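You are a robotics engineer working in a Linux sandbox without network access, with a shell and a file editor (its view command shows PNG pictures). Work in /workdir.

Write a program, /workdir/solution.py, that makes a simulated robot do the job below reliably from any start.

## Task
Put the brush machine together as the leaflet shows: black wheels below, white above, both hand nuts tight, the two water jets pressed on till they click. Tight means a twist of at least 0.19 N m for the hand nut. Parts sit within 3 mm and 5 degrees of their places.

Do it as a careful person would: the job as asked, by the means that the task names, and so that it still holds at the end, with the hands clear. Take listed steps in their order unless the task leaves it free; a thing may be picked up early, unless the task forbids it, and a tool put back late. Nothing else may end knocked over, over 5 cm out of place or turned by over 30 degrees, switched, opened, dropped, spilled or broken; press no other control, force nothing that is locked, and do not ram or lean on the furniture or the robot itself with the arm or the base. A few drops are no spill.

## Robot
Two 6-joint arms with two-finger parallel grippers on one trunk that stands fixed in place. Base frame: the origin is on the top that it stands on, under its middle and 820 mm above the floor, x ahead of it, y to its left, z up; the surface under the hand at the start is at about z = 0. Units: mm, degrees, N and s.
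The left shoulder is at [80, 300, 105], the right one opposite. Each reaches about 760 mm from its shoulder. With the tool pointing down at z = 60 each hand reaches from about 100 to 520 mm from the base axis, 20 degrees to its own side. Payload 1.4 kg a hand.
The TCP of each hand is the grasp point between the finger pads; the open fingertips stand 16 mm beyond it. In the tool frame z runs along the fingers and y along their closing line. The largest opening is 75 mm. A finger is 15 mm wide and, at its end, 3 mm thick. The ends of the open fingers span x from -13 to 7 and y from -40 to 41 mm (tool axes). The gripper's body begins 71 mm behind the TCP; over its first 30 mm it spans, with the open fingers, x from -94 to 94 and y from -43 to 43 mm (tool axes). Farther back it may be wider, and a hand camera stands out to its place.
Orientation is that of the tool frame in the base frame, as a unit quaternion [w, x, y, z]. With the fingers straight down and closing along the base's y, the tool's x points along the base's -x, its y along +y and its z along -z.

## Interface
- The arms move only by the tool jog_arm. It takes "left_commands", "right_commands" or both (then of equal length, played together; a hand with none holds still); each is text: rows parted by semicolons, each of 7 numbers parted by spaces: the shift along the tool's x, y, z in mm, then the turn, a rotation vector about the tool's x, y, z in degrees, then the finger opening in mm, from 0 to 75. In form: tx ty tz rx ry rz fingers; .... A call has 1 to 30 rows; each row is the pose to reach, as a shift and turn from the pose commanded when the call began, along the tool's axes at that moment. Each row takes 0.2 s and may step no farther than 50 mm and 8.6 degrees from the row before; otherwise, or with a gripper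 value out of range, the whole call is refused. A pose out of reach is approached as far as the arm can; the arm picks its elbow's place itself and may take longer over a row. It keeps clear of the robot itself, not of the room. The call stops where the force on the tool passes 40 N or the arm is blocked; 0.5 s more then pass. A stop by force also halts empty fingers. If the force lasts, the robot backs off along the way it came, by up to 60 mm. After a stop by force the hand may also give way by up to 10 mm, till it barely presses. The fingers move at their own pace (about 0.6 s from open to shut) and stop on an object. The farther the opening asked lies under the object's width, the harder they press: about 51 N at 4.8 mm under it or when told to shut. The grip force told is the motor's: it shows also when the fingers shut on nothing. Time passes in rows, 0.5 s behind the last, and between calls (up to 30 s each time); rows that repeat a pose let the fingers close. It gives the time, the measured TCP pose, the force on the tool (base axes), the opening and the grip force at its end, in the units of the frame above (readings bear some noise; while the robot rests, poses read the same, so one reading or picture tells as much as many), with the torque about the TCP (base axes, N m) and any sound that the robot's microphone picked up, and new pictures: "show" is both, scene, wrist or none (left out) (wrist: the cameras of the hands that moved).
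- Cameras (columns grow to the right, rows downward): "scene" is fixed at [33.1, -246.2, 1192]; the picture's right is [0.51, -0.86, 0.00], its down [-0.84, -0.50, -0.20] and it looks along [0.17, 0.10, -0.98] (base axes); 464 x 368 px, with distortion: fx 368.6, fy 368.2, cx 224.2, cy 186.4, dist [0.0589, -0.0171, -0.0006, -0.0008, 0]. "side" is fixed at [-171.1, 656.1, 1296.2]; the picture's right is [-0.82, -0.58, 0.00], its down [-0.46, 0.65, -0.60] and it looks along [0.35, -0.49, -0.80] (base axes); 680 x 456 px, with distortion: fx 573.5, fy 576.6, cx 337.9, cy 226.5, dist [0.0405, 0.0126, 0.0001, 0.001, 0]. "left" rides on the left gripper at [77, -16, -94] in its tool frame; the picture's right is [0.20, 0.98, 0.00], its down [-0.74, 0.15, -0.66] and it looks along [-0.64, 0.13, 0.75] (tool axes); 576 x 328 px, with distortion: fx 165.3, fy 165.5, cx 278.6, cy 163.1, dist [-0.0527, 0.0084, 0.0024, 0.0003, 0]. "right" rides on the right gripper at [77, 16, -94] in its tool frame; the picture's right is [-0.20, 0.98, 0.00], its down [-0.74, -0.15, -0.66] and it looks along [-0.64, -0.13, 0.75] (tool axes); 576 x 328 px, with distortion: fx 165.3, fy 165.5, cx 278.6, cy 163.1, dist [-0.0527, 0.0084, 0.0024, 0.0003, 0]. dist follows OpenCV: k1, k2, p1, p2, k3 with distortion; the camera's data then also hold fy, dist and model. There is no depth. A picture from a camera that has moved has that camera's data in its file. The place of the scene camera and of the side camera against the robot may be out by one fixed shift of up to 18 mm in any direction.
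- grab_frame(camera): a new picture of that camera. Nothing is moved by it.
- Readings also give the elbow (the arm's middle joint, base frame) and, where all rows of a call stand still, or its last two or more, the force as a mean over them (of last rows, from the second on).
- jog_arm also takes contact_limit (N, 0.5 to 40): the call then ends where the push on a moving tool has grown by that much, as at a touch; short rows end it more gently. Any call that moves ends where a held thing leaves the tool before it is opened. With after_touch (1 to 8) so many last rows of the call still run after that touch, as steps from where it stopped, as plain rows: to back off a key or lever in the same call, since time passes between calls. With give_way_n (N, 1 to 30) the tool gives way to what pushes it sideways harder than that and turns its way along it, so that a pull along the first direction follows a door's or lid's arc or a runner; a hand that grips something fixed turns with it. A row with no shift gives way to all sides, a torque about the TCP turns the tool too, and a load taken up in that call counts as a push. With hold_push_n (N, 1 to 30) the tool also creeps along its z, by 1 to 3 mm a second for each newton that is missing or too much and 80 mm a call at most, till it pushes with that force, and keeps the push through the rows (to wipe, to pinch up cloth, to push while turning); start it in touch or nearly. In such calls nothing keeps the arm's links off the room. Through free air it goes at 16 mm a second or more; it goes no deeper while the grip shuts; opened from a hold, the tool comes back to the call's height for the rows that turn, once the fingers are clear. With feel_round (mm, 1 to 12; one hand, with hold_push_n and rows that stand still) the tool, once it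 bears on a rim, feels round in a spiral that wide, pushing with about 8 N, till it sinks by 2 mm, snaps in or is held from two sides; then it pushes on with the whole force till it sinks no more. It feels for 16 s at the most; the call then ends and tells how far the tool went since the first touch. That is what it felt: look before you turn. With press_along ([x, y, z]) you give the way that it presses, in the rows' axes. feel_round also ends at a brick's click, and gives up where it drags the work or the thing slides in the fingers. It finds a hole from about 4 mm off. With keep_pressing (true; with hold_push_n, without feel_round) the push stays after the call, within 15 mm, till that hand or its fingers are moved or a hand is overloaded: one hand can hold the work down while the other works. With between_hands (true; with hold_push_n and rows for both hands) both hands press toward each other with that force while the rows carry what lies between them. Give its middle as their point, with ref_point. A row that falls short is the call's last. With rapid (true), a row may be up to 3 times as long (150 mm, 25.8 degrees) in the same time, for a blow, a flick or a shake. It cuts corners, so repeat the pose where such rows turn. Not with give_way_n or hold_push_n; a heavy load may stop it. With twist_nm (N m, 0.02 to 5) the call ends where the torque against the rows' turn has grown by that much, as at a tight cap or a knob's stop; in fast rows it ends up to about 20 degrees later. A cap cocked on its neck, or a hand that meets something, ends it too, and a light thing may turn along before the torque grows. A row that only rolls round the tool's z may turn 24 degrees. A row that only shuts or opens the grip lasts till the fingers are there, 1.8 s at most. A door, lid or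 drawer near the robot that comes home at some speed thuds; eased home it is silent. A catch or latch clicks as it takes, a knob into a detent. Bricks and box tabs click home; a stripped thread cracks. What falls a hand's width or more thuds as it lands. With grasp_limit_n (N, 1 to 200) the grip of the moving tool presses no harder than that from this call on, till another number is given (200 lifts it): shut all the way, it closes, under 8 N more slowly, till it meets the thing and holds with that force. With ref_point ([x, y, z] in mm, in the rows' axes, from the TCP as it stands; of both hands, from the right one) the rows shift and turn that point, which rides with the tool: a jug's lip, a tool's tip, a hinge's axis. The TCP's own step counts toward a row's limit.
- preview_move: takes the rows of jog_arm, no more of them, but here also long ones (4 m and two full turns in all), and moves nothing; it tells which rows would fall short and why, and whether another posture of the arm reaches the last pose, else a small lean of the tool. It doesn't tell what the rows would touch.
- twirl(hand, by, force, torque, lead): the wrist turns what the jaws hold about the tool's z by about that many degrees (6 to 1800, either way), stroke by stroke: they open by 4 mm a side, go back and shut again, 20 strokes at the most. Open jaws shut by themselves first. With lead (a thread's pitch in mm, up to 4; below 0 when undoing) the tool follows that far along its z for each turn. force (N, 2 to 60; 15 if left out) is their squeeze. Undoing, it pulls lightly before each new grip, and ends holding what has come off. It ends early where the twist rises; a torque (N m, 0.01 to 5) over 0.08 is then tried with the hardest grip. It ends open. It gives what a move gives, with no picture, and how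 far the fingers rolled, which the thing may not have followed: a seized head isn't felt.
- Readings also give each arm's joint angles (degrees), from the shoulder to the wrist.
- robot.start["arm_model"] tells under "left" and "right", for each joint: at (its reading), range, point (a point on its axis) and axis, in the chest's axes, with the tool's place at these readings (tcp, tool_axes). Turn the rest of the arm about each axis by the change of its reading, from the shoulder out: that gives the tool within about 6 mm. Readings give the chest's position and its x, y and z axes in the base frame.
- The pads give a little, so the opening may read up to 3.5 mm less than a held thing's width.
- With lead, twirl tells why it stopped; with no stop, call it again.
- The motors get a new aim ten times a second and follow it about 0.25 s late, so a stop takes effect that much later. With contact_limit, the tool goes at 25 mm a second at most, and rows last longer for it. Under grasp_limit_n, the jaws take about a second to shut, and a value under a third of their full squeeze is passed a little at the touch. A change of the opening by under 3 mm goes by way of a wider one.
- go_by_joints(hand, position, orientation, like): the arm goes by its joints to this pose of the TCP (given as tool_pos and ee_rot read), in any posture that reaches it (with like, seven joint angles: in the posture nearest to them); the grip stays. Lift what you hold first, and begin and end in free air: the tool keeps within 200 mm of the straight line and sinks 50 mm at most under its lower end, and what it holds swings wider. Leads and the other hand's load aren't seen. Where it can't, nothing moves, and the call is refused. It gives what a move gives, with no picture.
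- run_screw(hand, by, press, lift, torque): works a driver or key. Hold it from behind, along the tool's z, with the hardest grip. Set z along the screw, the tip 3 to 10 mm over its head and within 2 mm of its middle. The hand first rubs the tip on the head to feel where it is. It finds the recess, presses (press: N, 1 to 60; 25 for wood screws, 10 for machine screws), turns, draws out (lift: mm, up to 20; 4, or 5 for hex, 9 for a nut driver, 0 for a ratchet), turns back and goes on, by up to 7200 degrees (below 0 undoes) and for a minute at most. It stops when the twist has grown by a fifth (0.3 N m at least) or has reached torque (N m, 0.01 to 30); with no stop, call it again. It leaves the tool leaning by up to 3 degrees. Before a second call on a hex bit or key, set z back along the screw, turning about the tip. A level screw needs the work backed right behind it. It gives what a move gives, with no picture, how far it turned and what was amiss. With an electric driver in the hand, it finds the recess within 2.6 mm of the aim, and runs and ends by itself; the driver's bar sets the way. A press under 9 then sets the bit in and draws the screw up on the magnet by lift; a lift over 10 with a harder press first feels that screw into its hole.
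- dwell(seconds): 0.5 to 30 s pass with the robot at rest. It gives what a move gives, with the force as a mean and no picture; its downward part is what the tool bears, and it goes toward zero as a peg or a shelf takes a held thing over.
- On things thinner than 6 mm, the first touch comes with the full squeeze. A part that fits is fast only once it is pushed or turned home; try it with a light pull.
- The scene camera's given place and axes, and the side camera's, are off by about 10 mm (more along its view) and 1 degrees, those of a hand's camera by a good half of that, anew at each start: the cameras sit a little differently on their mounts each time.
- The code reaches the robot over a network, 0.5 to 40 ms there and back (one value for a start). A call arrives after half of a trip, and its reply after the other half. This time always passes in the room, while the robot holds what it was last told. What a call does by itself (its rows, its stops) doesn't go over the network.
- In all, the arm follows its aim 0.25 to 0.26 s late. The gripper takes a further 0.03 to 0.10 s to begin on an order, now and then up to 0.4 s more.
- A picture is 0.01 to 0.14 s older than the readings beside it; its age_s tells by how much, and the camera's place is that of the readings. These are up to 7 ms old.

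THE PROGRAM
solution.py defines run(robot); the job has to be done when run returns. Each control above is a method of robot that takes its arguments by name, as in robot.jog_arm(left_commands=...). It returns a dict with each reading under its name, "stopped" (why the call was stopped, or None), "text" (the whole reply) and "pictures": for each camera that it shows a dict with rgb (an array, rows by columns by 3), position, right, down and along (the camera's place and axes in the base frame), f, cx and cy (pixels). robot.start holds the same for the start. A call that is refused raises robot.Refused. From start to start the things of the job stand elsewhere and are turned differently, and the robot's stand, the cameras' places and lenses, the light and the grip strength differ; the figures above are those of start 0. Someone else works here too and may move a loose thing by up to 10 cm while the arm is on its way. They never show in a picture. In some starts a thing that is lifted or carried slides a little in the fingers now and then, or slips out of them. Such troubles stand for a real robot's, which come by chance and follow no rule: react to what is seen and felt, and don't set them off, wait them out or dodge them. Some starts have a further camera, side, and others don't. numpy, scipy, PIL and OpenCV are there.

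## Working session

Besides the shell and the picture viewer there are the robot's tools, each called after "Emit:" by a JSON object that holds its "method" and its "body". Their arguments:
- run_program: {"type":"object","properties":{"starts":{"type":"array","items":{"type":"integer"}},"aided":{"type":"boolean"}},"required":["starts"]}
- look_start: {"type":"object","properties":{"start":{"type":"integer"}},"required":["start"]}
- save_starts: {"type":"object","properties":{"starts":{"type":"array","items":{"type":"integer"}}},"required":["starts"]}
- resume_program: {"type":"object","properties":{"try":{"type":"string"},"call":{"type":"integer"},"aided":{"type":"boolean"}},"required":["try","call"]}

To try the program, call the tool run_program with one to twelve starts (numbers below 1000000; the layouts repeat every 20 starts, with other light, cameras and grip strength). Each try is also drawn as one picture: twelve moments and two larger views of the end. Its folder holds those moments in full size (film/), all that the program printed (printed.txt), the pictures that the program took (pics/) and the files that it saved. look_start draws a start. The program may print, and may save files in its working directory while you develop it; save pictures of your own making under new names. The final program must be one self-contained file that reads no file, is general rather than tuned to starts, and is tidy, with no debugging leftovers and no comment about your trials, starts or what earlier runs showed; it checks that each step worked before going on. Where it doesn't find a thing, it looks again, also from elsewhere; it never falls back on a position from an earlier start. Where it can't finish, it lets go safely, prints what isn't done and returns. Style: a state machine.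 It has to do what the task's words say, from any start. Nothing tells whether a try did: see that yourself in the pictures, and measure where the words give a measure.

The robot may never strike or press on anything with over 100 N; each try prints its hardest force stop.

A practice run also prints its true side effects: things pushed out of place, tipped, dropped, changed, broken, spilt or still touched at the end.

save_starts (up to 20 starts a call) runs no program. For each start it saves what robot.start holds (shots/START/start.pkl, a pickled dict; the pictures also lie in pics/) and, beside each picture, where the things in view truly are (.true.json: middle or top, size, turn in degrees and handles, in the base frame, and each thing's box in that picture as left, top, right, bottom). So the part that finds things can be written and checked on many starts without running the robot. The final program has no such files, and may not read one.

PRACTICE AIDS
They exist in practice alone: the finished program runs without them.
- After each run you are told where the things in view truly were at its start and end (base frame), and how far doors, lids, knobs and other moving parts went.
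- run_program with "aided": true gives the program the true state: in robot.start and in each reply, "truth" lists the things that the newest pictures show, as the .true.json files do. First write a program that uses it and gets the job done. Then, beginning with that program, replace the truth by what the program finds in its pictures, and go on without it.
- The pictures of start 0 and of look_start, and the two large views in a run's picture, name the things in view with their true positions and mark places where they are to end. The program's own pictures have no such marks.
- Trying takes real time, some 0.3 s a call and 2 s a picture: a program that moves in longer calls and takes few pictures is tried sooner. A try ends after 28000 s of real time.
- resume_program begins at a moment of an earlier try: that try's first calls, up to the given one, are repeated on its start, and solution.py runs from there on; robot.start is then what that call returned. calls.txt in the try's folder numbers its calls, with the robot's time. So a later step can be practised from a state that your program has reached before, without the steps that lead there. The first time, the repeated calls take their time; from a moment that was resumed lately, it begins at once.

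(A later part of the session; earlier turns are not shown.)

```bash
cd /workdir && cat src/d_belief.py src/e_arm.py
```

```text
# ---------------------------------------------------------------------------
# Belief: one Kalman filter over the arms' errors and the places of cameras and things
# ---------------------------------------------------------------------------


class Belief:
    def __init__(self):
        self.covariance = np.zeros((0, 0))
        self.members = []

    def enrol(self, member, covariance):
        self.members.append(member)
        self.covariance = block_diag(self.covariance, covariance)
        return slice(len(self.covariance) - len(covariance), len(self.covariance))

    def blank(self):
        return np.zeros((6, len(self.covariance)))

    def carry(self, slot, rows, noise):
        """The slot's errors become these sums of the present errors, plus noise of this covariance."""
        change = np.eye(len(self.covariance))
        change[slot] = rows
        self.covariance = change @ self.covariance @ change.T
        self.covariance[slot, slot] += noise

    def expected(self, rows, noise):
        return rows @ self.covariance @ rows.T + noise

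    def learn(self, rows, expected, found, left=None):
        """Take in that rows @ errors, expected within one covariance, was found with the other one left."""
        gain = np.linalg.solve(expected, rows @ self.covariance).T
        step = gain @ found
        for member in self.members:
            member.correct(step[member.slot])
        if left is not None:
            self.covariance -= gain @ (expected - left) @ gain.T
            self.covariance = (self.covariance + self.covariance.T) / 2


class Thing:
    """Something with a pose in its parent's axes: those of an arm's tool, the machine or, with none, the room."""

    def __init__(self, belief, kind, pose, sigmas, parent=None):
        self.belief, self.kind, self.pose, self.parent = belief, kind, pose, parent
        self.slot = belief.enrol(self, spread(*sigmas))

    def correct(self, step):
        self.pose = nudged(self.pose, step)

    def place(self):
        return self.parent.place() @ self.pose if self.parent else self.pose

    def rows(self):
        """How the errors of the belief step this thing, in the room's axes."""
        rows = self.belief.blank()
        rows[:, self.slot] = np.eye(6)
        if self.parent:
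            frame = self.parent.place()
            rows = step_axes(frame) @ rows + lever(frame[:3, :3] @ self.pose[:3, 3]) @ self.parent.rows()
        return rows

    def seen_from(self, other):
        """Its pose and rows in the other's axes."""
        mine, frame = self.place(), other.place()
        rows = self.rows() - lever(mine[:3, 3] - frame[:3, 3]) @ other.rows()
        return inverse(frame) @ mine, step_axes(frame).T @ rows

    def hand_to(self, parent):
        self.pose, rows = self.seen_from(parent) if parent else (self.place(), self.rows())
        self.parent = parent
        self.belief.carry(self.slot, rows, 0)

    def play(self, sigmas, axes=None):
        """The covariance of a move by about so much along and about its own axes, or others given in the parent's."""
        axes = self.pose if axes is None else axes
        steps = lever(self.pose[:3, 3] - axes[:3, 3]) @ step_axes(axes)
        return steps @ spread(*sigmas) @ steps.T

    def loosen(self, sigmas, axes=None):
        self.belief.covariance[self.slot, self.slot] += self.play(sigmas, axes)

    def restart(self, pose, sigmas, parent=None):
        self.pose, self.parent = pose, parent
        self.belief.carry(self.slot, 0, spread(*sigmas))


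# ---------------------------------------------------------------------------
# An arm: where it truly is, and how to move it in spite of its soft, sticky joints
# ---------------------------------------------------------------------------

FRICTION = np.array([0.45, 0.68, 0.9, 1.0, 0.68, 0.67])   # degrees that a moving joint trails its aim
STIFFNESS = np.array([80, 80, 80, 10, 10, 10])            # N m per radian
SWAY = np.repeat([1.5, -1.35, 1.2, -1.05, 0.9, -0.75, 0.6], 2)
AHEAD = np.array([0, 25, 76, 79, 90, 0])                  # joint angles with the tool pointing down in front of the shoulder
ROW_MM, ROW_DEGREES, CALL_ROWS = 45.0, 7.5, 30
CAMERA_SPOT, CAMERA_ROOM = (77, 0, -94), 82.0             # the robot keeps its camera so far from its upper arm

# An arm's errors, as (mean, sigma): joint offsets, sag, the tool's seat, the stand, link lengths, gear play,
# and a drift for what these leave over, which fades as the arm moves on.
ARM_ERRORS = np.array(
    [(0, 0.4)] * 3 + [(0, 3.0)] * 2 + [(0, 4.0)]
    + [(0.06, 0.06)] * 2 + [(0.35, 0.6)] * 2
    + [(3.8, 2.8), (0, 2.8), (-1.5, 2.8)] + [(0, 0.3)] * 3
    + [(0, 4.0)] * 3 + [(0, 0.8), (-1.1, 0.8), (0, 0.8)]
    + [(0, 0.5)] * 3
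    + [(0.14, 0.08)] + [(0, 0.08)] * 3 + [(0.08, 0.08)] * 2
    + [(0, 0.7)] * 3 + [(0, 0.15)] * 3)
OFFSETS, STAND, DRIFT = slice(0, 6), slice(16, 19), slice(-6, None)


class Trouble(Exception):
    """A step did not go as it should."""


class Lost(Trouble):
    """A thing is not where it was thought to be."""

    def __init__(self, thing, words):
        super().__init__(f"the {thing.kind.name} {words}")
        self.thing = thing


class Chain:
    """The six turning joints of an arm, as the robot describes them."""

    def __init__(self, start, side):
        model = start["arm_model"][side]
        chest = from_axes(start["chest position"], start["chest axes"])
        self.turning = [n for n, (low, high) in enumerate(model["range"]) if high > low]
        self.rest, self.limits, points, axes = (np.array(model[key], float)[self.turning]
                                                for key in ("at", "range", "point", "axis"))
        self.points = apply(chest, points)
        self.axes = axes @ chest[:3, :3].T / np.linalg.norm(axes, axis=1, keepdims=True)
        self.tool = chest @ from_axes(model["tcp"], model["tool_axes"])

    def frames(self, angles):
        """The tool's pose, and a point and the direction of each joint's axis."""
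        turned, points, axes = np.eye(4), np.zeros((6, 3)), np.zeros((6, 3))
        for n, (point, axis, angle) in enumerate(zip(self.points, self.axes, angles - self.rest)):
            points[n], axes[n] = apply(turned, point), turned[:3, :3] @ axis
            joint = pose(turn=axis * angle)
            joint[:3, 3] = point - joint[:3, :3] @ point
            turned = turned @ joint
        return turned @ self.tool, points, axes

    def forward(self, angles):
        return self.frames(angles)[0]

    def jacobian(self, angles):
        tool, points, axes = self.frames(angles)
        return np.vstack([np.radians(np.cross(axes, tool[:3, 3] - points)).T, axes.T])

    def solve(self, goal, angles, model=None):
        """The angles, from these on, at which the model of the arm has the tool at the goal; or None."""
        weights = np.array([1, 1, 1, 3.5, 3.5, 3.5])
        for _ in range(25):
            miss = gap(goal, (model or self.forward)(angles)) * weights
            if norm(miss) < 0.03:
                return angles
            slope = self.jacobian(angles) * weights[:, None]
            step = np.linalg.solve(slope.T @ slope + 0.005 * np.eye(6), slope.T @ miss)
            angles = angles + step * min(1, 25 / np.abs(step).max())
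        return None

    def refined(self, angles, tool):
        """The joints' coarse readings, brought into line with the finer reading of the tool's pose."""
        weights = np.array([1, 1, 1, 1.5, 1.5, 1.5])
        slope = self.jacobian(angles) * weights[:, None]
        return angles + np.linalg.solve(slope.T @ slope + np.eye(6), slope.T @ (gap(tool, self.forward(angles)) * weights))

    def leeway(self, angles):
        """Degrees to the nearest joint limit, or to where the hand's camera would meet the upper arm."""
        if angles is None:
            return -90.0
        tool, points, _ = self.frames(angles)
        camera, upper = apply(tool, CAMERA_SPOT) - points[1], points[2] - points[1]
        apart = norm(camera - upper * np.clip(camera @ upper / (upper @ upper), 0, 1))
        return min((angles - self.limits[:, 0]).min(), (self.limits[:, 1] - angles).min(), (apart - CAMERA_ROOM) / 3)


class Arm:
    def __init__(self, robot, side, belief):
        self.robot, self.side, self.belief = robot, side, belief
        self.chain = Chain(robot.start, side)
        self.stand = self.chain.points[0] * (1, 1, 0)
        self.rest_pose = leaning((330, 1.4 * self.stand[1], 240), 0, 35)
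        self.errors = ARM_ERRORS[:, 0].copy()
        self.slot = belief.enrol(self, self.first_doubt())
        self.droop = np.array([0, 0.12, 0.15, 0, 0, 0])
        self.heard, self.in_step = "", False
        self.opening, self.held, self.angles, self.aim = FULL_OPENING, None, self.chain.rest, self.chain.rest
        self.take_reading(robot.start)
        self.aim, self.commanded = self.angles, self.chain.forward(self.angles)
        self.stated_mount = inverse(self.commanded) @ View(robot.start["pictures"][side]).stated
        self.camera = Thing(belief, None, self.stated_mount, (5, 3, 5, 0.5, 0.5, 0.5), self)

    # Where it is

    def first_doubt(self):
        """The covariance of the errors. The joint offsets turn the hand, but hardly shift it in front of the shoulder."""
        mix = np.diag(ARM_ERRORS[:, 1])
        mix[STAND, OFFSETS] = -self.chain.jacobian(AHEAD)[:3] * ARM_ERRORS[OFFSETS, 1]
        return mix @ mix.T

    def take_reading(self, reply):
        w, x, y, z = reply[f"{self.side}_ee_rot"]
        measured = pose(reply[f"{self.side}_tool_pos"], Rotation.from_quat([x, y, z, w]).as_rotvec(degrees=True))
        self.take_pose(measured, np.array(reply[f"{self.side}_joint angles"], float)[self.chain.turning])
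        self.width = reply[f"{self.side}_grip_width"]
        self.listen(reply)
        self.stopped = reply.get("stopped") or next((key for key in reply if "out of reach" in key), None)
        self.reply = reply

    def listen(self, reply):
        self.heard += str(reply.get("heard") or "")

    def take_pose(self, measured, rough):
        angles = self.chain.refined(rough, measured)
        kept = np.exp(-(norm(angles - self.angles) + 0.3) / 12)
        drift = slice(self.slot.stop - 6, self.slot.stop)
        rows = self.belief.blank()
        rows[:, drift] = kept * np.eye(6)
        self.belief.carry(drift, rows, (1 - kept ** 2) * spread(*ARM_ERRORS[DRIFT, 1]))
        self.errors[DRIFT] *= kept
        self.angles = angles

    def error_slopes(self, angles, trailing):
        """The tool's pose with the joint offsets alone, and how each of the arm's errors steps it."""
        tool, points, axes = self.chain.frames(angles + self.errors[OFFSETS])
        joints = np.vstack([np.radians(np.cross(axes, tool[:3, 3] - points)).T, axes.T])
        masses = np.array([0, 1.4, 1.0, 0.45, 0, 0.7])
        centres = np.vstack([points[0], (points[1:3] + points[2:4]) / 2, points[4], points[4], points[5] + 45 * tool[:3, 2]])
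        arms = np.triu(np.ones((6, 6)))[..., None] * (centres - points[:, None]) * masses[:, None]
        load = (np.cross(arms.sum(1), (0, 0, -0.0098)) * axes).sum(1)
        links = np.diff(points[1:5], axis=0)
        lengths = np.vstack([links.T / np.linalg.norm(links, axis=1), np.zeros((3, 3))])
        return tool, np.hstack([joints, (joints * load)[:, 1:5], step_axes(tool), lever(tool[:3, 3] - self.stand),
                                lengths, joints * np.tanh(3 * trailing), np.eye(6)])

    def place(self, angles=None):
        """The tool's true pose as far as it is known: now, or at rest at other angles."""
        trailing = self.angles - self.aim - self.droop if angles is None else 0
        tool, slopes = self.error_slopes(self.angles if angles is None else angles, trailing)
        return nudged(tool, slopes[:, 6:] @ self.errors[6:])

    def rows(self):
        rows = self.belief.blank()
        rows[:, self.slot] = self.error_slopes(self.angles, self.angles - self.aim - self.droop)[1]
        return rows

    def correct(self, step):
        self.errors += step

    def bodies(self):
        """The hand as (shape, pose) pairs in tool axes."""
        return [(FINGERS[side], pose((0, side * self.width / 2, 0))) for side in FINGERS] + [(PALM, pose())]

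    def level(self):
        """Axes at the TCP, given in the tool's, whose y is the closing line and whose z points up."""
        up = self.place()[2]
        return pose(turn=(0, np.degrees(np.arctan2(up[0], up[2])), 0))

    # What it reaches

    def bearing(self, position):
        return np.degrees(np.arctan2(*(position[:2] - self.stand[:2])[::-1]))

    def angles_for(self, goal, near=None):
        if near is None:
            bearing, (base, roll) = self.bearing(goal[:3, 3]), np.sign(self.chain.axes[[0, 5], 2])
            near = np.array([base * bearing, 25, 85, 50, 90, roll * np.clip(wrap(heading(goal) - bearing), -90, 90)])
        return self.chain.solve(goal, near, self.place)

    def eased(self, tool):
        """A nearby pose as it is, or leaning about the TCP as little as the arm's reach asks."""
        leans = sorted(grid(span(12, 3), span(12, 3)), key=norm)
        tools = (nudged(tool, (0, 0, 0, *lean, 0)) for lean in leans)
        return next((leant for leant in tools if self.chain.leeway(self.angles_for(leant, self.angles)) > 0), tool)

    def way(self, goals):
        """The angles that lead through these nearby poses."""
        path = [self.angles]
        for goal in goals:
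            path.append(self.angles_for(goal, path[-1]))
            if self.chain.leeway(path[-1]) < min(-1, self.chain.leeway(self.angles)):
                raise Trouble(f"the {self.side} arm cannot reach")
        return path[1:]

    # Moving

    def command(self, aims, opening=None, **options):
        """Send these joint aims, row by row. Tells whether all of them were played."""
        self.opening = self.opening if opening is None else opening
        targets, last = [], self.aim
        for aim in np.clip(aims, *self.chain.limits.T):
            way = gap(self.chain.forward(aim), self.chain.forward(last))
            count = int(max(norm(way[:3]) / ROW_MM, norm(way[3:]) / ROW_DEGREES) * 1.05) + 1
            targets += list(np.linspace(last, aim, count + 1)[1:])
            last = aim
        for first in range(0, len(targets), CALL_ROWS):
            batch = targets[first:first + CALL_ROWS]
            steps = [inverse(self.commanded) @ self.chain.forward(aim) for aim in batch]
            rows = "; ".join(" ".join(f"{value:.3f}" for value in (*step[:3, 3], *turn_of(step), self.opening))
                             for step in steps)
            self.take_reading(self.robot.jog_arm(**{f"{self.side}_commands": rows}, **options))
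            self.aim = self.angles if self.stopped else batch[-1]
            self.commanded = self.chain.forward(self.aim)
            if self.stopped:
                self.in_step = False
                return False
        return True

    def follow(self, path, opening=None, push=0.0, sway=False, **limits):
        """Move through these angles, leading each joint by its friction, by the load and by a downward push.

        Swaying at the end, ever less and the joints against each other, leaves each at rest on its aim.
        """
        lift = np.degrees(0.001) * ((self.held.kind.weight if self.held else 0) - push)
        aims, last, lead = [], self.angles, np.zeros(6)
        for angles in path:
            step, last = angles - last, angles
            lead = np.clip(lead + step / 0.15, -1, 1)
            jacobian = self.chain.jacobian(angles)
            rest = angles - self.droop + np.degrees(jacobian[2] * lift / STIFFNESS)
            aims.append(rest + FRICTION * lead)
        aims += aims[-1:] * (1 if np.abs(step).max() < 1.5 else 2)
        if sway:
            signs = min(grid(*[(1, -1)] * 6), key=lambda signs: norm(jacobian[:3] @ (signs * FRICTION)))
            aims += [rest + signs * FRICTION * share for share in (*SWAY, 0)]
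        if not self.command(aims, opening, **limits) and not (limits and "torque" in self.stopped):
            raise Trouble(f"the {self.side} arm was stopped: {self.stopped}")

    def move(self, goal, pace=25.0, **options):
        """Go straight to the goal, at about so many mm a row. Tells the angles aimed at."""
        start = self.place(self.angles)
        step = gap(goal, start)
        count = int(max(norm(step[:3]) / pace, norm(step[3:]) / 5)) + 1
        path = self.way(nudged(start, step * (n + 1) / count) for n in range(count))
        self.follow(path, **options)
        return path[-1]

    def settle(self, goal, within=1.0, tries=3):
        """Come to rest at the goal, in free air, and learn how far the joints hang off their aims there."""
        for _ in range(tries):
            self.synchronise()
            angles = self.move(goal, pace=8, sway=True)
            miss = self.angles - angles
            if np.abs(miss).max() > 1.5:
                self.in_step = False
            else:
                self.droop = np.clip(self.droop + miss * np.where(np.abs(miss) > 0.35, 0.8, 0.5), -FRICTION, FRICTION)
            if norm(gap(goal, self.place())[:3]) < within:
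                break

    def fingers(self, opening):
        self.command([self.aim] * 2, opening)

    def synchronise(self):
        """Make certain, if there is any doubt, what pose the robot counts the next rows from."""
        if self.in_step:
            return
        goal, like = self.chain.forward(self.angles), np.zeros(len(self.reply[f"{self.side}_joint angles"]))
        like[self.chain.turning] = self.angles
        x, y, z, w = Rotation.from_matrix(goal[:3, :3]).as_quat().tolist()
        self.aim, self.commanded, self.in_step = self.angles, goal, True
        with contextlib.suppress(self.robot.Refused):
            self.take_reading(self.robot.go_by_joints(hand=self.side, position=goal[:3, 3].tolist(),
                                                      orientation=[w, x, y, z], like=like.tolist()))
```

```bash
cd /workdir && cat src/f_world.py src/g_plan.py
```

```text
# ---------------------------------------------------------------------------
# The bench: what is known to be on it, how to look at it and how to get about on it
# ---------------------------------------------------------------------------

FAR_EDGE = 550.0                                   # nothing is looked for or carried beyond this x
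SHELF = (360.0, 600.0)                             # x and z beyond both of which the shelf hangs
POLE_RADIUS = 75.0                                 # the camera pole stands at the origin
SHAPE_DOUBT = spread(0.2, 0.2, 0.2, 0.15, 0.15, 0.15)
SEEN, RECOGNISED = 0.5, 0.6                        # share of the outline that shows a known thing, and a new one
SLIDE = (1.2, 0.1, 4, 0.1, 4, 0.1)                 # how a part may slide between the fingers: mostly down, and turning
CAMERA_BOX = grid(*[both(18)] * 3)
FINGER_POINTS = {side: np.vstack([body.filling(9) for body in FINGERS[side]]) for side in FINGERS}
PALM_POINTS = np.vstack([body.filling(16) for body in PALM])


def resting(kind, sideways, upward=0.3):
    """The sigmas of a thing that stands upright. The guard has some play in its clips."""
    turn = np.degrees(sideways / kind.reach) if kind.symmetry else 0.1
    return sideways, sideways, upward, 0.15, 1.5 if kind is GUARD else 0.15, turn


class Bench:
    def __init__(self, robot):
        self.robot, self.belief = robot, Belief()
        self.left, self.right = (Arm(robot, side, self.belief) for side in ("left", "right"))
        self.things, self.machine = [], None

    def of_kind(self, kind):
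        return [thing for thing in self.things if thing.kind is kind]

    def add(self, kind, placed, sigmas):
        self.things.append(Thing(self.belief, kind, placed, sigmas))
        return self.things[-1]

    def other(self, arm):
        return self.left if arm is self.right else self.right

    # Looking

    def picture(self, arm):
        reply = self.robot.grab_frame(camera=arm.side)
        view = View(reply["pictures"][arm.side])
        arm.listen(reply)
        arm.take_pose(view.stated @ inverse(arm.stated_mount), arm.angles)
        return view

    def hands_in_view(self, arm):
        """The arm's own fingers and palm, then those of the other, as (shape, pose) pairs in the camera's axes."""
        other = inverse(arm.camera.place()) @ self.other(arm).place()
        pairs = [(shape, inverse(arm.camera.pose) @ placed) for shape, placed in arm.bodies()]
        return pairs + [(shape, other @ placed) for shape, placed in self.other(arm).bodies() if other[2, 3] > 150]

    def setup(self, arm, things):
        """The things as (shape, pose) pairs in the camera's axes, their rows, and their covariance there."""
        poses, rows = zip(*(thing.seen_from(arm.camera) for thing in things))
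        rows = np.vstack(rows)
        pairs = [(thing.kind.shape, placed) for thing, placed in zip(things, poses)]
        return pairs, rows, self.belief.expected(rows, block_diag(*[SHAPE_DOUBT] * len(things)))

    def align(self, arm, view, things, scene):
        """Bring the belief roughly onto the picture, moving the things as one."""
        pairs, rows, expected = self.setup(arm, things)
        back = inverse(pairs[0][1])
        edges = joined([edges._replace(points=apply(back @ placed, edges.points),
                                       outward=edges.outward @ (back @ placed)[:3, :3].T)
                        for edges, (_, placed) in zip(outlines(view, pairs, scene, 5), pairs)])
        if len(edges.points) > 10:
            self.belief.learn(rows[:6], expected[:6, :6], best_step(view, edges, pairs[0][1], expected[:6, :6]))

    def measure(self, arm, view, things, scene):
        """Fit the things to the picture, and learn from those that are found. Gives each one's support."""
        support = {}
        while things:
            pairs, rows, expected = self.setup(arm, things)
            result = fit(view, pairs, expected, scene)
            support.update({thing: share for thing, share, count in zip(things, result.support, result.counts) if count > 8})
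            missed = [n for n, thing in enumerate(things) if support.get(thing, 1) < 0.7 * SEEN]
            if not missed:
                self.belief.learn(rows, expected, result.steps, result.covariance)
                break
            scene = scene + [pairs[n] for n in missed]
            things = [thing for n, thing in enumerate(things) if n not in missed]
        return support

    def in_sight(self, arm, view):
        """The things in the picture, but for the guard in the camera's own hand, which shows only its edge."""
        back = inverse(arm.camera.place())
        near = [(thing, apply(back @ thing.place(), thing.kind.points)) for thing in self.things
                if not (thing.kind is GUARD and thing is arm.held)]
        return [thing for thing, points in near
                if (view.holds(view.pixels(points)) & (points[:, 2] > 20) & (points[:, 2] < 380)).any()]

    def around(self, arm, view, thing):
        """All else that the picture may show, as (shape, pose) pairs."""
        others = [other for other in self.in_sight(arm, view) if other is not thing]
        return self.hands_in_view(arm) + [(other.kind.shape, other.seen_from(arm.camera)[0]) for other in others]

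    def retrace(self, arm, view, part):
        """Follow a held part if the picture shows that it has slid in the fingers."""
        scene = self.around(arm, view, part)
        pairs, rows, expected = self.setup(arm, [part])
        (shape, placed), = pairs
        turned = step_axes(placed @ inverse(part.pose))
        wide = expected + turned @ part.play(SLIDE, part.parent.level()) @ turned.T
        stayed, (step, moved) = fit(view, pairs, expected, scene), refit(view, shape, placed, wide, scene)
        if moved.support[0] < max(stayed.support[0] + 0.1, 0.9 * SEEN) or moved.counts[0] < 8:
            return False
        part.loosen(SLIDE, part.parent.level())
        self.belief.learn(rows, wide, step)
        return True

    def look(self, arm, lead=None, view=None):
        """Take a picture and learn from it. A leading thing is first searched for within its whole doubt."""
        view = view or self.picture(arm)
        for thing in self.in_sight(arm, view):
            if isinstance(thing.parent, Arm):
                self.retrace(arm, view, thing)
        if lead:
            self.align(arm, view, [lead], self.around(arm, view, lead))
        return view, self.measure(arm, view, self.in_sight(arm, view), self.hands_in_view(arm))

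    def calibrate_camera(self, arm):
        """Find where the camera sits on the hand, from the fingers at several openings."""
        fingers = [Thing(self.belief, Kind("finger", FINGERS[side], None, None), pose(), [0.1] * 6, arm) for side in FINGERS]
        for opening in (FULL_OPENING, 45, 20, FULL_OPENING):
            arm.fingers(opening)
            view = self.picture(arm)
            for finger, (_, placed) in zip(fingers, arm.bodies()):
                finger.restart(placed, [0.1] * 6, arm)
            self.align(arm, view, fingers, self.hands_in_view(arm)[2:])
            support = self.measure(arm, view, fingers, self.hands_in_view(arm)[2:])
        if min(support.get(finger, 0) for finger in fingers) < SEEN:
            raise Trouble(f"the {arm.side} camera does not show its fingers")

    # Finding

    def free_spots(self, kind, centre, half, levels):
        """Places for the kind around the centre that no known thing takes up."""
        step = np.clip(kind.reach / 10, 2.5, 7)
        spots = grid(centre[0] + span(half, step), centre[1] + span(half, step), levels)
        spots = spots[(spots[:, 0] > 80) & (spots[:, 0] < FAR_EDGE + 10 - kind.points[:, :2].max(0).min())]
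        for thing in self.things:
            local = np.abs(apply(inverse(thing.place()), spots)[:, :2])
            if thing.kind.symmetry == 180:
                outside = (local - thing.kind.points[:, :2].max(0)).max(1)
            else:
                outside = np.linalg.norm(local, axis=1) - thing.kind.reach
            spots = spots[(outside > 0.6 * kind.points[:, :2].max(0).min()) | isinstance(thing.parent, Arm)]
        return spots

    def sighting(self, arm, view, kind, spots):
        """The upright pose, on one of the spots, at which the arm's picture shows a thing of the kind; or None."""
        camera, hands = arm.camera.place(), self.hands_in_view(arm)
        back = inverse(camera)
        scene = hands + [(thing.kind.shape, back @ thing.place()) for thing in self.in_sight(arm, view)
                         if thing.kind is not kind or kind.count > 1]
        depth = apply(back, spots)[:, 2]
        spots = spots[(depth > 30) & (depth < max(300, 2.5 * kind.reach)) & view.holds(view.pixels(apply(back, spots)), -20)]
        if not len(spots):
            return None
        best, best_support = None, RECOGNISED + 0.1 * (kind is MACHINE)
        for placed in itertools.islice(candidates(view, camera, kind, spots, view.uncovered(hands)), 4):
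            rows = lever(placed[:3, 3] - camera[:3, 3]) @ arm.camera.rows()
            doubt = step_axes(back) @ self.belief.expected(rows, spread(*resting(kind, 3, 2))) @ step_axes(back).T
            step, result = refit(view, kind.shape, back @ placed, doubt, scene)
            whole = outline(view, kind.shape, back @ placed, whole=True).weight.sum()
            support = result.support[0] * min(1, result.counts[0] / whole / 0.65)
            if support > best_support:
                found = camera @ nudged(back @ placed, step)
                best, best_support = upright((*found[:2, 3], placed[2, 3]), yaw_of(found)), support
        return best

    def find(self, arm, view, kind, centre, half, levels=(BOARD,)):
        """Look for one more thing of the kind in the arm's picture, around the centre."""
        placed = self.sighting(arm, view, kind, self.free_spots(kind, centre, half, levels))
        return None if placed is None else self.add(kind, placed, resting(kind, 5, 0.3 if len(levels) == 1 else 8))

    def find_on_guide(self, arm, view, step):
        """Look for the step's part on the machine, anywhere between its seat and the mouth of its guide."""
        frame = self.machine.place()
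        beside = span(2 + step.kind.reach / 12, 2)
        spots = apply(frame, step.seat + grid(beside, beside, np.arange(0, step.mouth + 3, 2)))
        placed = self.sighting(arm, view, step.kind, spots)
        if placed is None:
            return None
        part = self.add(step.kind, placed, [1] * 6)
        part.restart(inverse(frame) @ placed, resting(step.kind, 1, 1.5), self.machine)
        return part

    def find_machine(self, arm, view):
        """Look for the machine base anywhere in the arm's picture. It may seem too high or low to an arm not yet known."""
        deck = BOARD + DECK_HEIGHT
        placed = self.sighting(arm, view, MACHINE, grid(np.arange(150, FAR_EDGE, 7), span(500, 7), deck + span(24, 12)))
        if placed is None:
            return False
        self.machine = self.machine or self.add(MACHINE, placed, [1] * 6)
        self.machine.restart(upright((*placed[:2, 3], deck), yaw_of(placed)), (20, 20, 0.3, 0.1, 0.1, 3))
        return self.look(arm, self.machine, view)[1].get(self.machine, 0) > RECOGNISED

    # Getting about

    def bulk(self, arm, width=None, laden=True):
        """Points all over the hand and what it holds, in tool axes."""
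        width = arm.width if width is None else width
        points = [FINGER_POINTS[side] + (0, side * width / 2, 0) for side in FINGERS]
        points += [PALM_POINTS, apply(arm.camera.pose, CAMERA_BOX)]
        if arm.held and laden:
            points.append(apply(arm.held.pose, arm.held.kind.points))
        return np.vstack(points)

    def clearance(self, points, ignored=()):
        """The least distance from these points to the things on the bench, up to 30 mm."""
        least = 30.0
        for thing in self.things:
            if thing in ignored or isinstance(thing.parent, Arm):
                continue
            local = apply(inverse(thing.place()), points)
            low, high = thing.kind.points.min(0) - 37, thing.kind.points.max(0) + 37
            local = local[((local > low) & (local < high)).all(1)]
            for body in thing.kind.solids if len(local) else ():
                near = local[np.linalg.norm(local - body.centre, axis=1) < body.radius + least]
                if len(near):
                    least = min(least, body.distance(near).min())
        return least

    def room(self, bulk, tool):
        """Clearance for travelling: from the things, the boards, the far edge, the shelf and the pole."""
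        points = apply(tool, bulk)
        return min(self.clearance(points), points[:, 2].min() - BOARD, FAR_EDGE + 25 - points[:, 0].max(),
                   (SHELF - points[:, ::2]).max(1).min(), np.linalg.norm(points[:, :2], axis=1).min() - POLE_RADIUS)

    @staticmethod
    def raised(arm, angles, height, inward):
        """Angles for the tool above where these have it and drawn in, leaning out as far as its reach asks."""
        tool = arm.place(angles)
        outward = upright(yaw=arm.bearing(tool[:3, 3]))
        for lean, more in sorted(grid(range(0, 41, 8), (0, 30, 60, 100)), key=lambda way: way[0] + way[1] / 2):
            step = step_axes(outward) @ (-inward - more, 0, max(height - tool[2, 3], 0), 0, -lean, 0)
            via = arm.angles_for(nudged(tool, step), angles)
            if arm.chain.leeway(via) > 2:
                return via
        return None

    def travel(self, arm, goal, opening=None):
        """Take the hand through free air to the goal, rising over what is in the way."""
        arm.synchronise()
        end = arm.angles_for(goal)
        if arm.chain.leeway(end) < 0:
            raise Trouble(f"the {arm.side} arm cannot reach")
        bulk = self.bulk(arm, max(arm.width, opening or 0))
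        ends = [arm.place(), goal]
        rooms = [self.room(bulk, tool) for tool in ends]
        ways = grid(np.arange(min(tool[2, 3] for tool in ends), 430, 25), (0, 70, 140), (0, 50, 100))
        for height, inward, rise in sorted(ways[ways[:, 2] <= ways[:, 1]], key=lambda way: way @ (1, 2, 1)):
            vias = [self.raised(arm, arm.angles, min(ends[0][2, 3] + rise, height), 0), self.raised(arm, arm.angles, height, inward),
                    self.raised(arm, end, height, inward), self.raised(arm, end, min(goal[2, 3] + rise, height), 0)]
            vias = vias if rise else vias[1:3]
            if any(via is None for via in vias):
                continue
            path = [angles for first, last in itertools.pairwise([arm.angles, *vias, end])
                    for angles in np.linspace(first, last, int(np.abs(last - first).max() / 4) + 2)[1:]]
            if min(map(arm.chain.leeway, path)) < min(0, arm.chain.leeway(arm.angles)):
                continue
            if all(self.room(bulk, tool) > min(20, *(room - 3 + norm(tool[:3, 3] - at[:3, 3]) / 6 for room, at in zip(rooms, ends)))
                   for tool in map(arm.place, path)):
                arm.follow(path, opening)
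                return
        raise Trouble(f"no free way for the {arm.side} arm")

    def park(self, arm):
        if norm(gap(arm.rest_pose, arm.place())[:3]) > 25:
            self.travel(arm, arm.rest_pose)

    def view_from(self, arm, position, yaw, pitch, lead=None):
        """Look from there, with the hand as much higher as the things ask and leaning as much more as its reach does."""
        bulk = self.bulk(arm)
        tools = (leaning(np.add(position, (0, 0, rise)), yaw, more) for rise in range(0, 160, 20) for more in range(pitch, 65, 5))
        tool = next((tool for tool in tools if self.room(bulk, tool) > 15 and arm.chain.leeway(arm.angles_for(tool)) > 2), None)
        if tool is not None:
            self.travel(arm, tool)
        return self.look(arm, lead)
# ---------------------------------------------------------------------------
# The leaflet, and the choice of arm and grasp for each of its steps
# ---------------------------------------------------------------------------

# A step: the part's seat on the machine and, counted up from there, the height at which the part
# meets what guides it and the height down to which it goes without force.
Step = namedtuple("Step", "kind seat mouth end")
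Plan = namedtuple("Plan", "part arm grasp direct")
RELAY_COST = 25
STOPOVERS = [(x, 222) for x in (-130, -90, -50, 10, 70)]     # in the machine's axes


def leaflet():
    steps = [Step(PAN, (0, 0, 0), SHAFT_TOP, 0), Step(SOLE, (0, 0, PAN_FLOOR), FENCE_TOP - PAN_FLOOR, 1.5)]
    steps += [Step(JET, (NIPPLE_X, side * NIPPLE_Y, NIPPLE_FOOT), NIPPLE_TOP - NIPPLE_FOOT, 4) for side in (1, -1)]
    level = COLLAR_TOP
    for kind, height in ((BLACK_WHEEL, 34), (SPACER, 14), (WHITE_WHEEL, 34), (DISC, 9), (NUT, 22)):
        steps += [Step(kind, (0, side * SHAFT_Y, level), SHAFT_TOP - level, 10 * (kind is NUT)) for side in (1, -1)]
        level += height
    return steps + [Step(GUARD, (POST_X, 0, 0), POST_TOP, 0)]


def lifting(kind, height, share=1.0):
    """The step that lifts a part. The guard may also lean toward the robot as it rises, for the wrist to follow."""
    return np.array([0, 0, height, 0, -share * np.clip(2 + height / 7, 0, 12) * (kind is GUARD), 0])


def hover_height(kind):
    """How far over their grasp the fingertips clear the part."""
    return kind.height - kind.grip_level + 16


class Planner:
    def __init__(self, bench):
        self.bench = bench

    def best_of(self, arm, tools, bulk, lifts, ignored=()):
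        """The cost and the best of the tool poses that is clear of things, and in reach after each of the lifts."""
        options = [(abs(wrap(heading(tool) - arm.bearing(tool[:3, 3]))) / 15, tool) for tool in tools]
        best = np.inf, None
        for cost, tool in sorted(options, key=lambda option: option[0]):
            if cost >= min(best[0], 8.5):
                break
            postures = [arm.angles_for(nudged(tool, lift)) for lift in lifts]
            leeway = min(map(arm.chain.leeway, postures))
            if leeway > 2:
                room = self.bench.clearance(apply(tool, bulk), ignored)
                stretch = max(abs(angles[2] - 100) - 45 for angles in postures)
                cost += max(12 - room, 0) + 0.5 * max(12 - leeway, 0) + 0.6 * max(stretch, 0)
                if room > 1 and cost < best[0]:
                    best = cost, tool
        return best

    def grasp_for(self, arm, part, pitch, placed=None):
        """The cost and the tool's pose in the part's axes of the best way to take it, where it is or at that pose."""
        kind, placed = part.kind, part.place() if placed is None else placed
        if kind is GUARD:
            grasps = [upright(yaw=yaw) @ leaning((-85, 0, kind.grip_level), 0, pitch) @ pose(-TOE) for yaw in (90, -90)]
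        else:
            grasps = [upright(yaw=yaw) @ leaning((-3.5, 0, kind.grip_level), 0, pitch) @ pose(-HEEL)
                      for yaw in np.arange(0, 360, kind.symmetry or 15)]
        hand = self.bench.bulk(arm, kind.opening)
        cost, tool = self.best_of(arm, [placed @ grasp for grasp in grasps], hand[hand[:, 2] < -20] if part.parent else hand,
                                  [lifting(kind, height) for height in (0, 45)], [part])
        return cost, None if tool is None else inverse(placed) @ tool

    def landing_for(self, arm, kind, grasp, placed, rise):
        """The cost and the part's pose of the best way to put it, so grasped, in this place."""
        tools = [placed @ upright(yaw=yaw) @ grasp for yaw in np.arange(0, 360, kind.symmetry or 10)]
        hand = self.bench.bulk(arm, kind.opening, laden=False)
        cost, tool = self.best_of(arm, tools, hand[hand[:, 2] < -20], [lifting(kind, height) for height in (0, rise)])
        return cost, None if tool is None else tool @ inverse(grasp)

    def seat_for(self, arm, step, grasp):
        return self.landing_for(arm, step.kind, grasp, self.bench.machine.place() @ pose(step.seat), step.mouth + 15)

    def stopover_for(self, arm, part, grasp):
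        """The best free place on the bare table for the part, so grasped, to wait for the right arm; or None."""
        bench, kind = self.bench, part.kind
        best = np.inf, None
        for x, y in STOPOVERS:
            spot = upright((*apply(bench.machine.place(), (x, y, 0))[:2], TABLE), 90)
            if bench.clearance(apply(spot, kind.points), [part]) > 15:
                cost, placed = self.landing_for(arm, kind, grasp, spot, 40)
                if cost < best[0]:
                    cost += 2 * self.grasp_for(bench.right, part, kind.pitches[0], placed)[0]
                    cost += (30 - bench.clearance(apply(spot, 1.5 * kind.points), [part])) / 10
                    best = min(best, (cost, placed), key=lambda option: option[0])
        return best[1]

    def stroke_for(self, arm, step, grasp):
        """The first and the last yaw on the machine of the longest clockwise stroke with a nut so grasped."""
        bench, runs = self.bench, [[]]
        hand = bench.bulk(arm, NUT.width + 20, laden=False)
        for yaw in np.arange(130, -131, -5) - heading(grasp):
            tool = bench.machine.place() @ upright(step.seat, yaw) @ grasp
            if (min(arm.chain.leeway(arm.angles_for(shifted(tool, z=rise))) for rise in (0, step.end + 2)) > 3
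                    and bench.clearance(apply(tool, hand[hand[:, 2] < -20])) > 6):
                runs[-1].append(yaw)
            else:
                runs.append([])
        run = max(runs, key=len)
        if len(run) < 16:
            raise Trouble("there is no room to turn the hand nut")
        spare = max(len(run) - 25, 0) // 2
        return run[spare], run[-1 - spare]

    def plan(self, step, parts, relays):
        """Which of the parts to take for the step, with which arm and grasp, and whether that arm also mounts it.

        Else the part is first stood at a stopover, which is done less readily the more often it has been.
        """
        left, right = self.bench.left, self.bench.right
        plans, relay_cost = [], RELAY_COST * (1 + 2 * relays)
        for part, arm, (rank, pitch) in itertools.product(parts, (right, left), enumerate(step.kind.pitches)):
            cost, grasp = self.grasp_for(arm, part, pitch)
            if grasp is not None and (arm is right or step.kind not in (NUT, GUARD)):
                cost += rank + 5 * (arm is left) + (0 if part.parent else self.seat_for(arm, step, grasp)[0])
                plans.append((cost, Plan(part, arm, grasp, True)))
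        if min((cost for cost, _ in plans), default=np.inf) > relay_cost and step.kind is not GUARD:
            for part, arm, (rank, pitch) in itertools.product(parts, (left, right), enumerate((14, 22, 30, 6))):
                cost, grasp = self.grasp_for(arm, part, pitch)
                if grasp is not None and not part.parent and self.stopover_for(arm, part, grasp) is not None:
                    plans.append((relay_cost + cost + rank, Plan(part, arm, grasp, False)))
        cost, plan = min(plans, key=lambda option: option[0], default=(np.inf, None))
        if cost == np.inf:
            raise Lost(parts[0], "cannot be taken from where it seems to be")
        return plan
```

```bash
cd /workdir && cat src/h_hand.py
```

```text
# ---------------------------------------------------------------------------
# A hand at work. A seat is a part's pose in the machine's axes; heights are counted up from it.
# ---------------------------------------------------------------------------

STAGE = 12.0                 # mm of one go toward a contact; the soft joints keep the push of so much small
MOST_STROKES = 60
TIGHT = 0.55                 # N m as read, with the wrist's own friction


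class Hand:
    def __init__(self, bench, arm):
        self.bench, self.arm = bench, arm
        self.watcher = None

    # Taking hold and letting go

    def gripping(self):
        return self.arm.held is not None and self.arm.width > self.arm.held.kind.width / 3

    def grip(self, part, grasp):
        bench, arm, kind = self.bench, self.arm, part.kind
        hover = hover_height(kind)
        bench.travel(arm, self.above(part, grasp, hover + 6), kind.opening)
        arm.settle(self.above(part, grasp, hover), within=3, tries=2)
        part.loosen(resting(kind, 2, 0))
        if bench.look(arm, part)[1].get(part, 0) < 0.85 * SEEN:
            raise Lost(part, "is not where it was")
        for height in np.linspace(hover, 2, int(hover / 20) + 2)[1:]:
            arm.move(self.above(part, grasp, height), pace=5)
            self.check_depth(part, grasp, height + 12)
        if bench.look(arm)[1].get(part, 1) < 0.5 * SEEN:
            raise Lost(part, "is not between the fingers")
        arm.settle(self.above(part, grasp, 0), within=1.3)
        self.check_depth(part, grasp, 5)
        arm.fingers(0)
        if not -5 < arm.width - kind.width < 4:
            raise Lost(part, "is not between the closed fingers")
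        part.hand_to(arm)
        arm.held = part
        part.pose = self.squared(part.pose, grasp)
        part.loosen((1.0, 0.3, 0.3, 0.3, 0.7, 1.0 if kind.symmetry else 0), arm.level())
        bench.look(arm)

    @staticmethod
    def squared(placed, grasp):
        """A part's pose in the tool's axes once the closing pads have centred it and set it square."""
        point, across = apply(placed, grasp[:3, 3]), placed[:3, :3] @ grasp[:3, 1]
        return pose(point * (1, 0, 1), np.degrees(np.cross(across, (0, 1, 0)))) @ pose(-point) @ placed

    def check_depth(self, part, grasp, height):
        if self.arm.place()[2, 3] > self.above(part, grasp, height)[2, 3]:
            raise Trouble(f"the fingers do not get down to the {part.kind.name}")

    def risen(self, kind, placed, grasp, height):
        """The tool's pose that has a part, so grasped, this far over that pose, leaning as little as the reach asks."""
        tools = [nudged(placed, lifting(kind, height, share)) @ grasp for share in np.linspace(0, 1, 7 if kind is GUARD else 1)]
        return next((tool for tool in tools[:-1] if self.arm.chain.leeway(self.arm.angles_for(tool)) > 3), tools[-1])

    def above(self, part, grasp, height):
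        """The tool's pose this far over the grasp, level even if the part is not."""
        tool = upright(yaw=yaw_of(part.place())) @ grasp
        tool[:3, 3] = apply(part.place(), grasp[:3, 3])
        return self.risen(part.kind, tool, pose(), height)

    def raised(self, placed, height):
        """The tool's pose that has the held part this far over that one."""
        return self.risen(self.arm.held.kind, placed, inverse(self.arm.held.pose), height)

    def lift(self):
        part = self.arm.held
        placed = upright(part.place()[:3, 3], yaw_of(part.place()))
        self.arm.follow(self.arm.way(self.raised(placed, height) for height in np.arange(8, 50 if part.kind is GUARD else 35, 8)))

    def check_hold(self):
        """See that the held part is still in the fingers, and how it sits there."""
        part = self.arm.held
        if self.gripping():
            part.loosen((0.5, 0.1, 0.5, 0.1, 0.5, 0.1), self.arm.level())
            eyes = [self.watcher, self.arm] if self.watcher else [self.arm]
            support = [self.bench.look(eye)[1] for eye in eyes]
            if max((shares[part] for shares in support if part in shares), default=1) > 0.6 * SEEN:
                return support[-1]
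        raise Trouble(f"the {part.kind.name} has slipped")

    def let_go(self):
        part = self.arm.held
        part.hand_to(None)
        self.arm.held = None
        self.arm.fingers(part.kind.opening)
        return part

    def draw_back(self, kind):
        """Take the open fingers up and back from a part."""
        arm = self.arm
        arm.move(arm.eased(shifted(arm.place(), z=hover_height(kind) - 6)), pace=8)
        if kind is not GUARD:
            arm.move(arm.eased(shifted(arm.place(), *apply(upright(yaw=heading(arm.place())), (-30, 0, 8)))))

    def set_down(self, placed):
        arm, part = self.arm, self.arm.held
        self.bench.travel(arm, self.raised(placed, 45))
        self.check_hold()
        arm.settle(self.raised(placed, 30 if part.kind is GUARD else 9), within=2, tries=2)
        arm.move(self.raised(placed, -2.5), pace=3)
        self.let_go()
        part.restart(upright((*part.pose[:2, 3], placed[2, 3]), yaw_of(part.pose)), resting(part.kind, 3, 2))
        self.draw_back(part.kind)

    # Fitting

    def over(self, seat, height):
        return self.raised(self.bench.machine.place() @ seat, height)

    def height(self, seat):
        return (inverse(self.bench.machine.place() @ seat) @ self.arm.held.place())[2, 3]

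    def line_up(self, seat, height):
        """Hold the part still at this height, in line with its seat as the camera sees it."""
        for tolerance in (1.0, 1.1, 1.4, 1.4):
            self.arm.settle(self.over(seat, height), within=0.8, tries=2)
            self.check_hold()
            miss = gap(self.over(seat, height) @ self.arm.held.pose, self.arm.held.place())
            if norm(miss[:2]) < tolerance and abs(miss[2]) < 2.5:
                break

    def lower(self, seat, height, push=0.0):
        """Take the part toward this height, and tell how far above it it ends."""
        self.arm.move(self.over(seat, height), pace=3, push=push)
        return self.height(seat) - height

    def stir(self, seat, height, radius, push):
        """Circle with the part while bearing down toward this height, so that it finds its way."""
        centre, shares = self.over(seat, height), np.arange(1, 25) / 24
        sizes = radius * np.minimum(np.minimum(3 * shares, 1), 6 * (1 - shares))
        circle = (shifted(centre, size * np.cos(angle), size * np.sin(angle)) for size, angle in zip(sizes, 6 * np.pi * shares))
        self.arm.follow(self.arm.way(circle), push=push)
        self.lower(seat, self.height(seat))

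    def check_guide(self, seat):
        """Refuse to go on with a part that has been turned aside, or is deeper than its seat."""
        part = self.arm.held
        miss = gap(part.place(), self.bench.machine.place() @ seat)
        if part.kind.aside(miss) > 7 or miss[2] < -4.5:
            raise Trouble(f"the {part.kind.name} has missed its guide")

    def sink(self, seat, end):
        """Lower the part to this height, stage by stage, and stir it free where it catches."""
        radii = [2, 3.5, 2, 5, 3.5]
        while self.height(seat) > end + (2 if len(radii) > 3 else 3.5):
            goal = max(self.height(seat) - STAGE, end - 1)
            if self.lower(seat, goal) > 3 and self.lower(seat, goal, push=2) > 3:
                self.lower(seat, self.height(seat))
                self.check_hold()
                self.check_guide(seat)
                if not radii:
                    raise Trouble(f"the {self.arm.held.kind.name} does not go down")
                if self.height(seat) > end + 2:
                    radius = radii.pop(0)
                    self.stir(seat, self.height(seat) - 0.5, radius, 2 + radius)

    def withdraw(self, seat, height):
        """Take the part back up to this height. Tells whether it came."""
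        while self.height(seat) < height - 5:
            start = self.height(seat)
            for pull in (0, 4, 8):
                self.lower(seat, min(start + STAGE, height), -pull)
                if self.height(seat) > start + 3:
                    break
            else:
                self.lower(seat, self.height(seat))
                return False
        return True

    def press(self, seat):
        """Press a jet on till it clicks: straight down at first, then circling, each time afresh from a little higher."""
        presses = [(7, 0), (11, 0), (9, 1.5), (13, 2.5), (17, 1.5), (11, 4)]
        while "snap" not in self.arm.heard:
            if not presses:
                raise Trouble("the water jet does not click on")
            push, radius = presses.pop(0)
            self.check_guide(seat)
            if radius:
                self.lower(seat, 4)
                self.stir(seat, -1.5, radius, push)
            else:
                self.lower(seat, self.height(seat) - 1, push)
        self.lower(seat, self.height(seat) + 0.5)

    # Screwing. The nut counts as a part of the machine, and the hand goes by the shaft.

    def twist(self):
        """The torque against a clockwise turn."""
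        return self.arm.reply[f"{self.arm.side}_wrist_torque"][2]

    def swing(self, nut, grasp, first, last, pace, sink=0.0, **options):
        """Turn the hand about the shaft, from the first yaw on the machine to the last."""
        yaws = np.linspace(first, last, int(np.ceil(abs(last - first) / pace)) + 1)[1:]
        centre = nut.pose[:3, 3] - (0, 0, sink)
        self.arm.follow(self.arm.way(self.bench.machine.place() @ upright(centre, yaw) @ grasp for yaw in yaws), **options)

    def hand_yaw(self, grasp):
        return yaw_of(inverse(self.bench.machine.place()) @ self.arm.place() @ inverse(grasp))

    def screw(self, step, first, last):
        """Turn the held nut down, stroke by stroke, till it is tight. The fingers end open."""
        bench, arm, nut = self.bench, self.arm, self.arm.held
        grasp, heights = inverse(nut.pose), []
        yaw = first + wrap(self.hand_yaw(grasp) - first)
        nut.restart(upright(np.add(step.seat, (0, 0, self.height(pose(step.seat)))), yaw), resting(NUT, 0.3, 1), bench.machine)
        arm.held = None
        for _ in range(MOST_STROKES):
            heights.append(nut.pose[2, 3] - step.seat[2])
            if heights[-1] < -4 or (len(heights) > 16 and heights[-16] - heights[-1] < 1):
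                break
            self.swing(nut, grasp, yaw, min(last, yaw - 1), 7 if heights[-1] > 2 else 3.5, 0.5, push=3.5, twist_nm=0.7 * TIGHT)
            tight = arm.stopped and wrap(self.hand_yaw(grasp) - last) > 12 and self.tighten(nut, grasp)
            turned = wrap(self.hand_yaw(grasp) - yaw)
            yaw += turned
            self.swing(nut, grasp, yaw, yaw - 0.1, 7)
            arm.fingers(NUT.opening + 4)
            nut.pose = upright(nut.pose[:3, 3] + (0, 0, turned / 360 * THREAD_PITCH), yaw_of(nut.pose) + turned)
            nut.loosen((0, 0, 0.5, 0, 0, 5))
            if tight:
                return
            arm.synchronise()
            next_grip = min(first + 16 - (first + 16 - yaw_of(nut.pose)) % NUT.symmetry, first)
            self.swing(nut, grasp, yaw, next_grip + 0.1, 7)
            yaw = next_grip
            bench.look(arm, nut)
            arm.fingers(0)
            if not -5 < arm.width - NUT.width < 5:
                raise Lost(nut, "is not on its shaft")
        raise Trouble("the hand nut does not run down its thread")

    def tighten(self, nut, grasp):
        """Turn on in small steps, reading the twist at rest. Tells whether the nut stands the full twist."""
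        yaws = self.hand_yaw(grasp) - np.arange(0, 16, 1.5)
        for start, end in itertools.pairwise(yaws):
            self.swing(nut, grasp, start, end, 2, push=1)
            if self.twist() > TIGHT:
                return True
        return False
```

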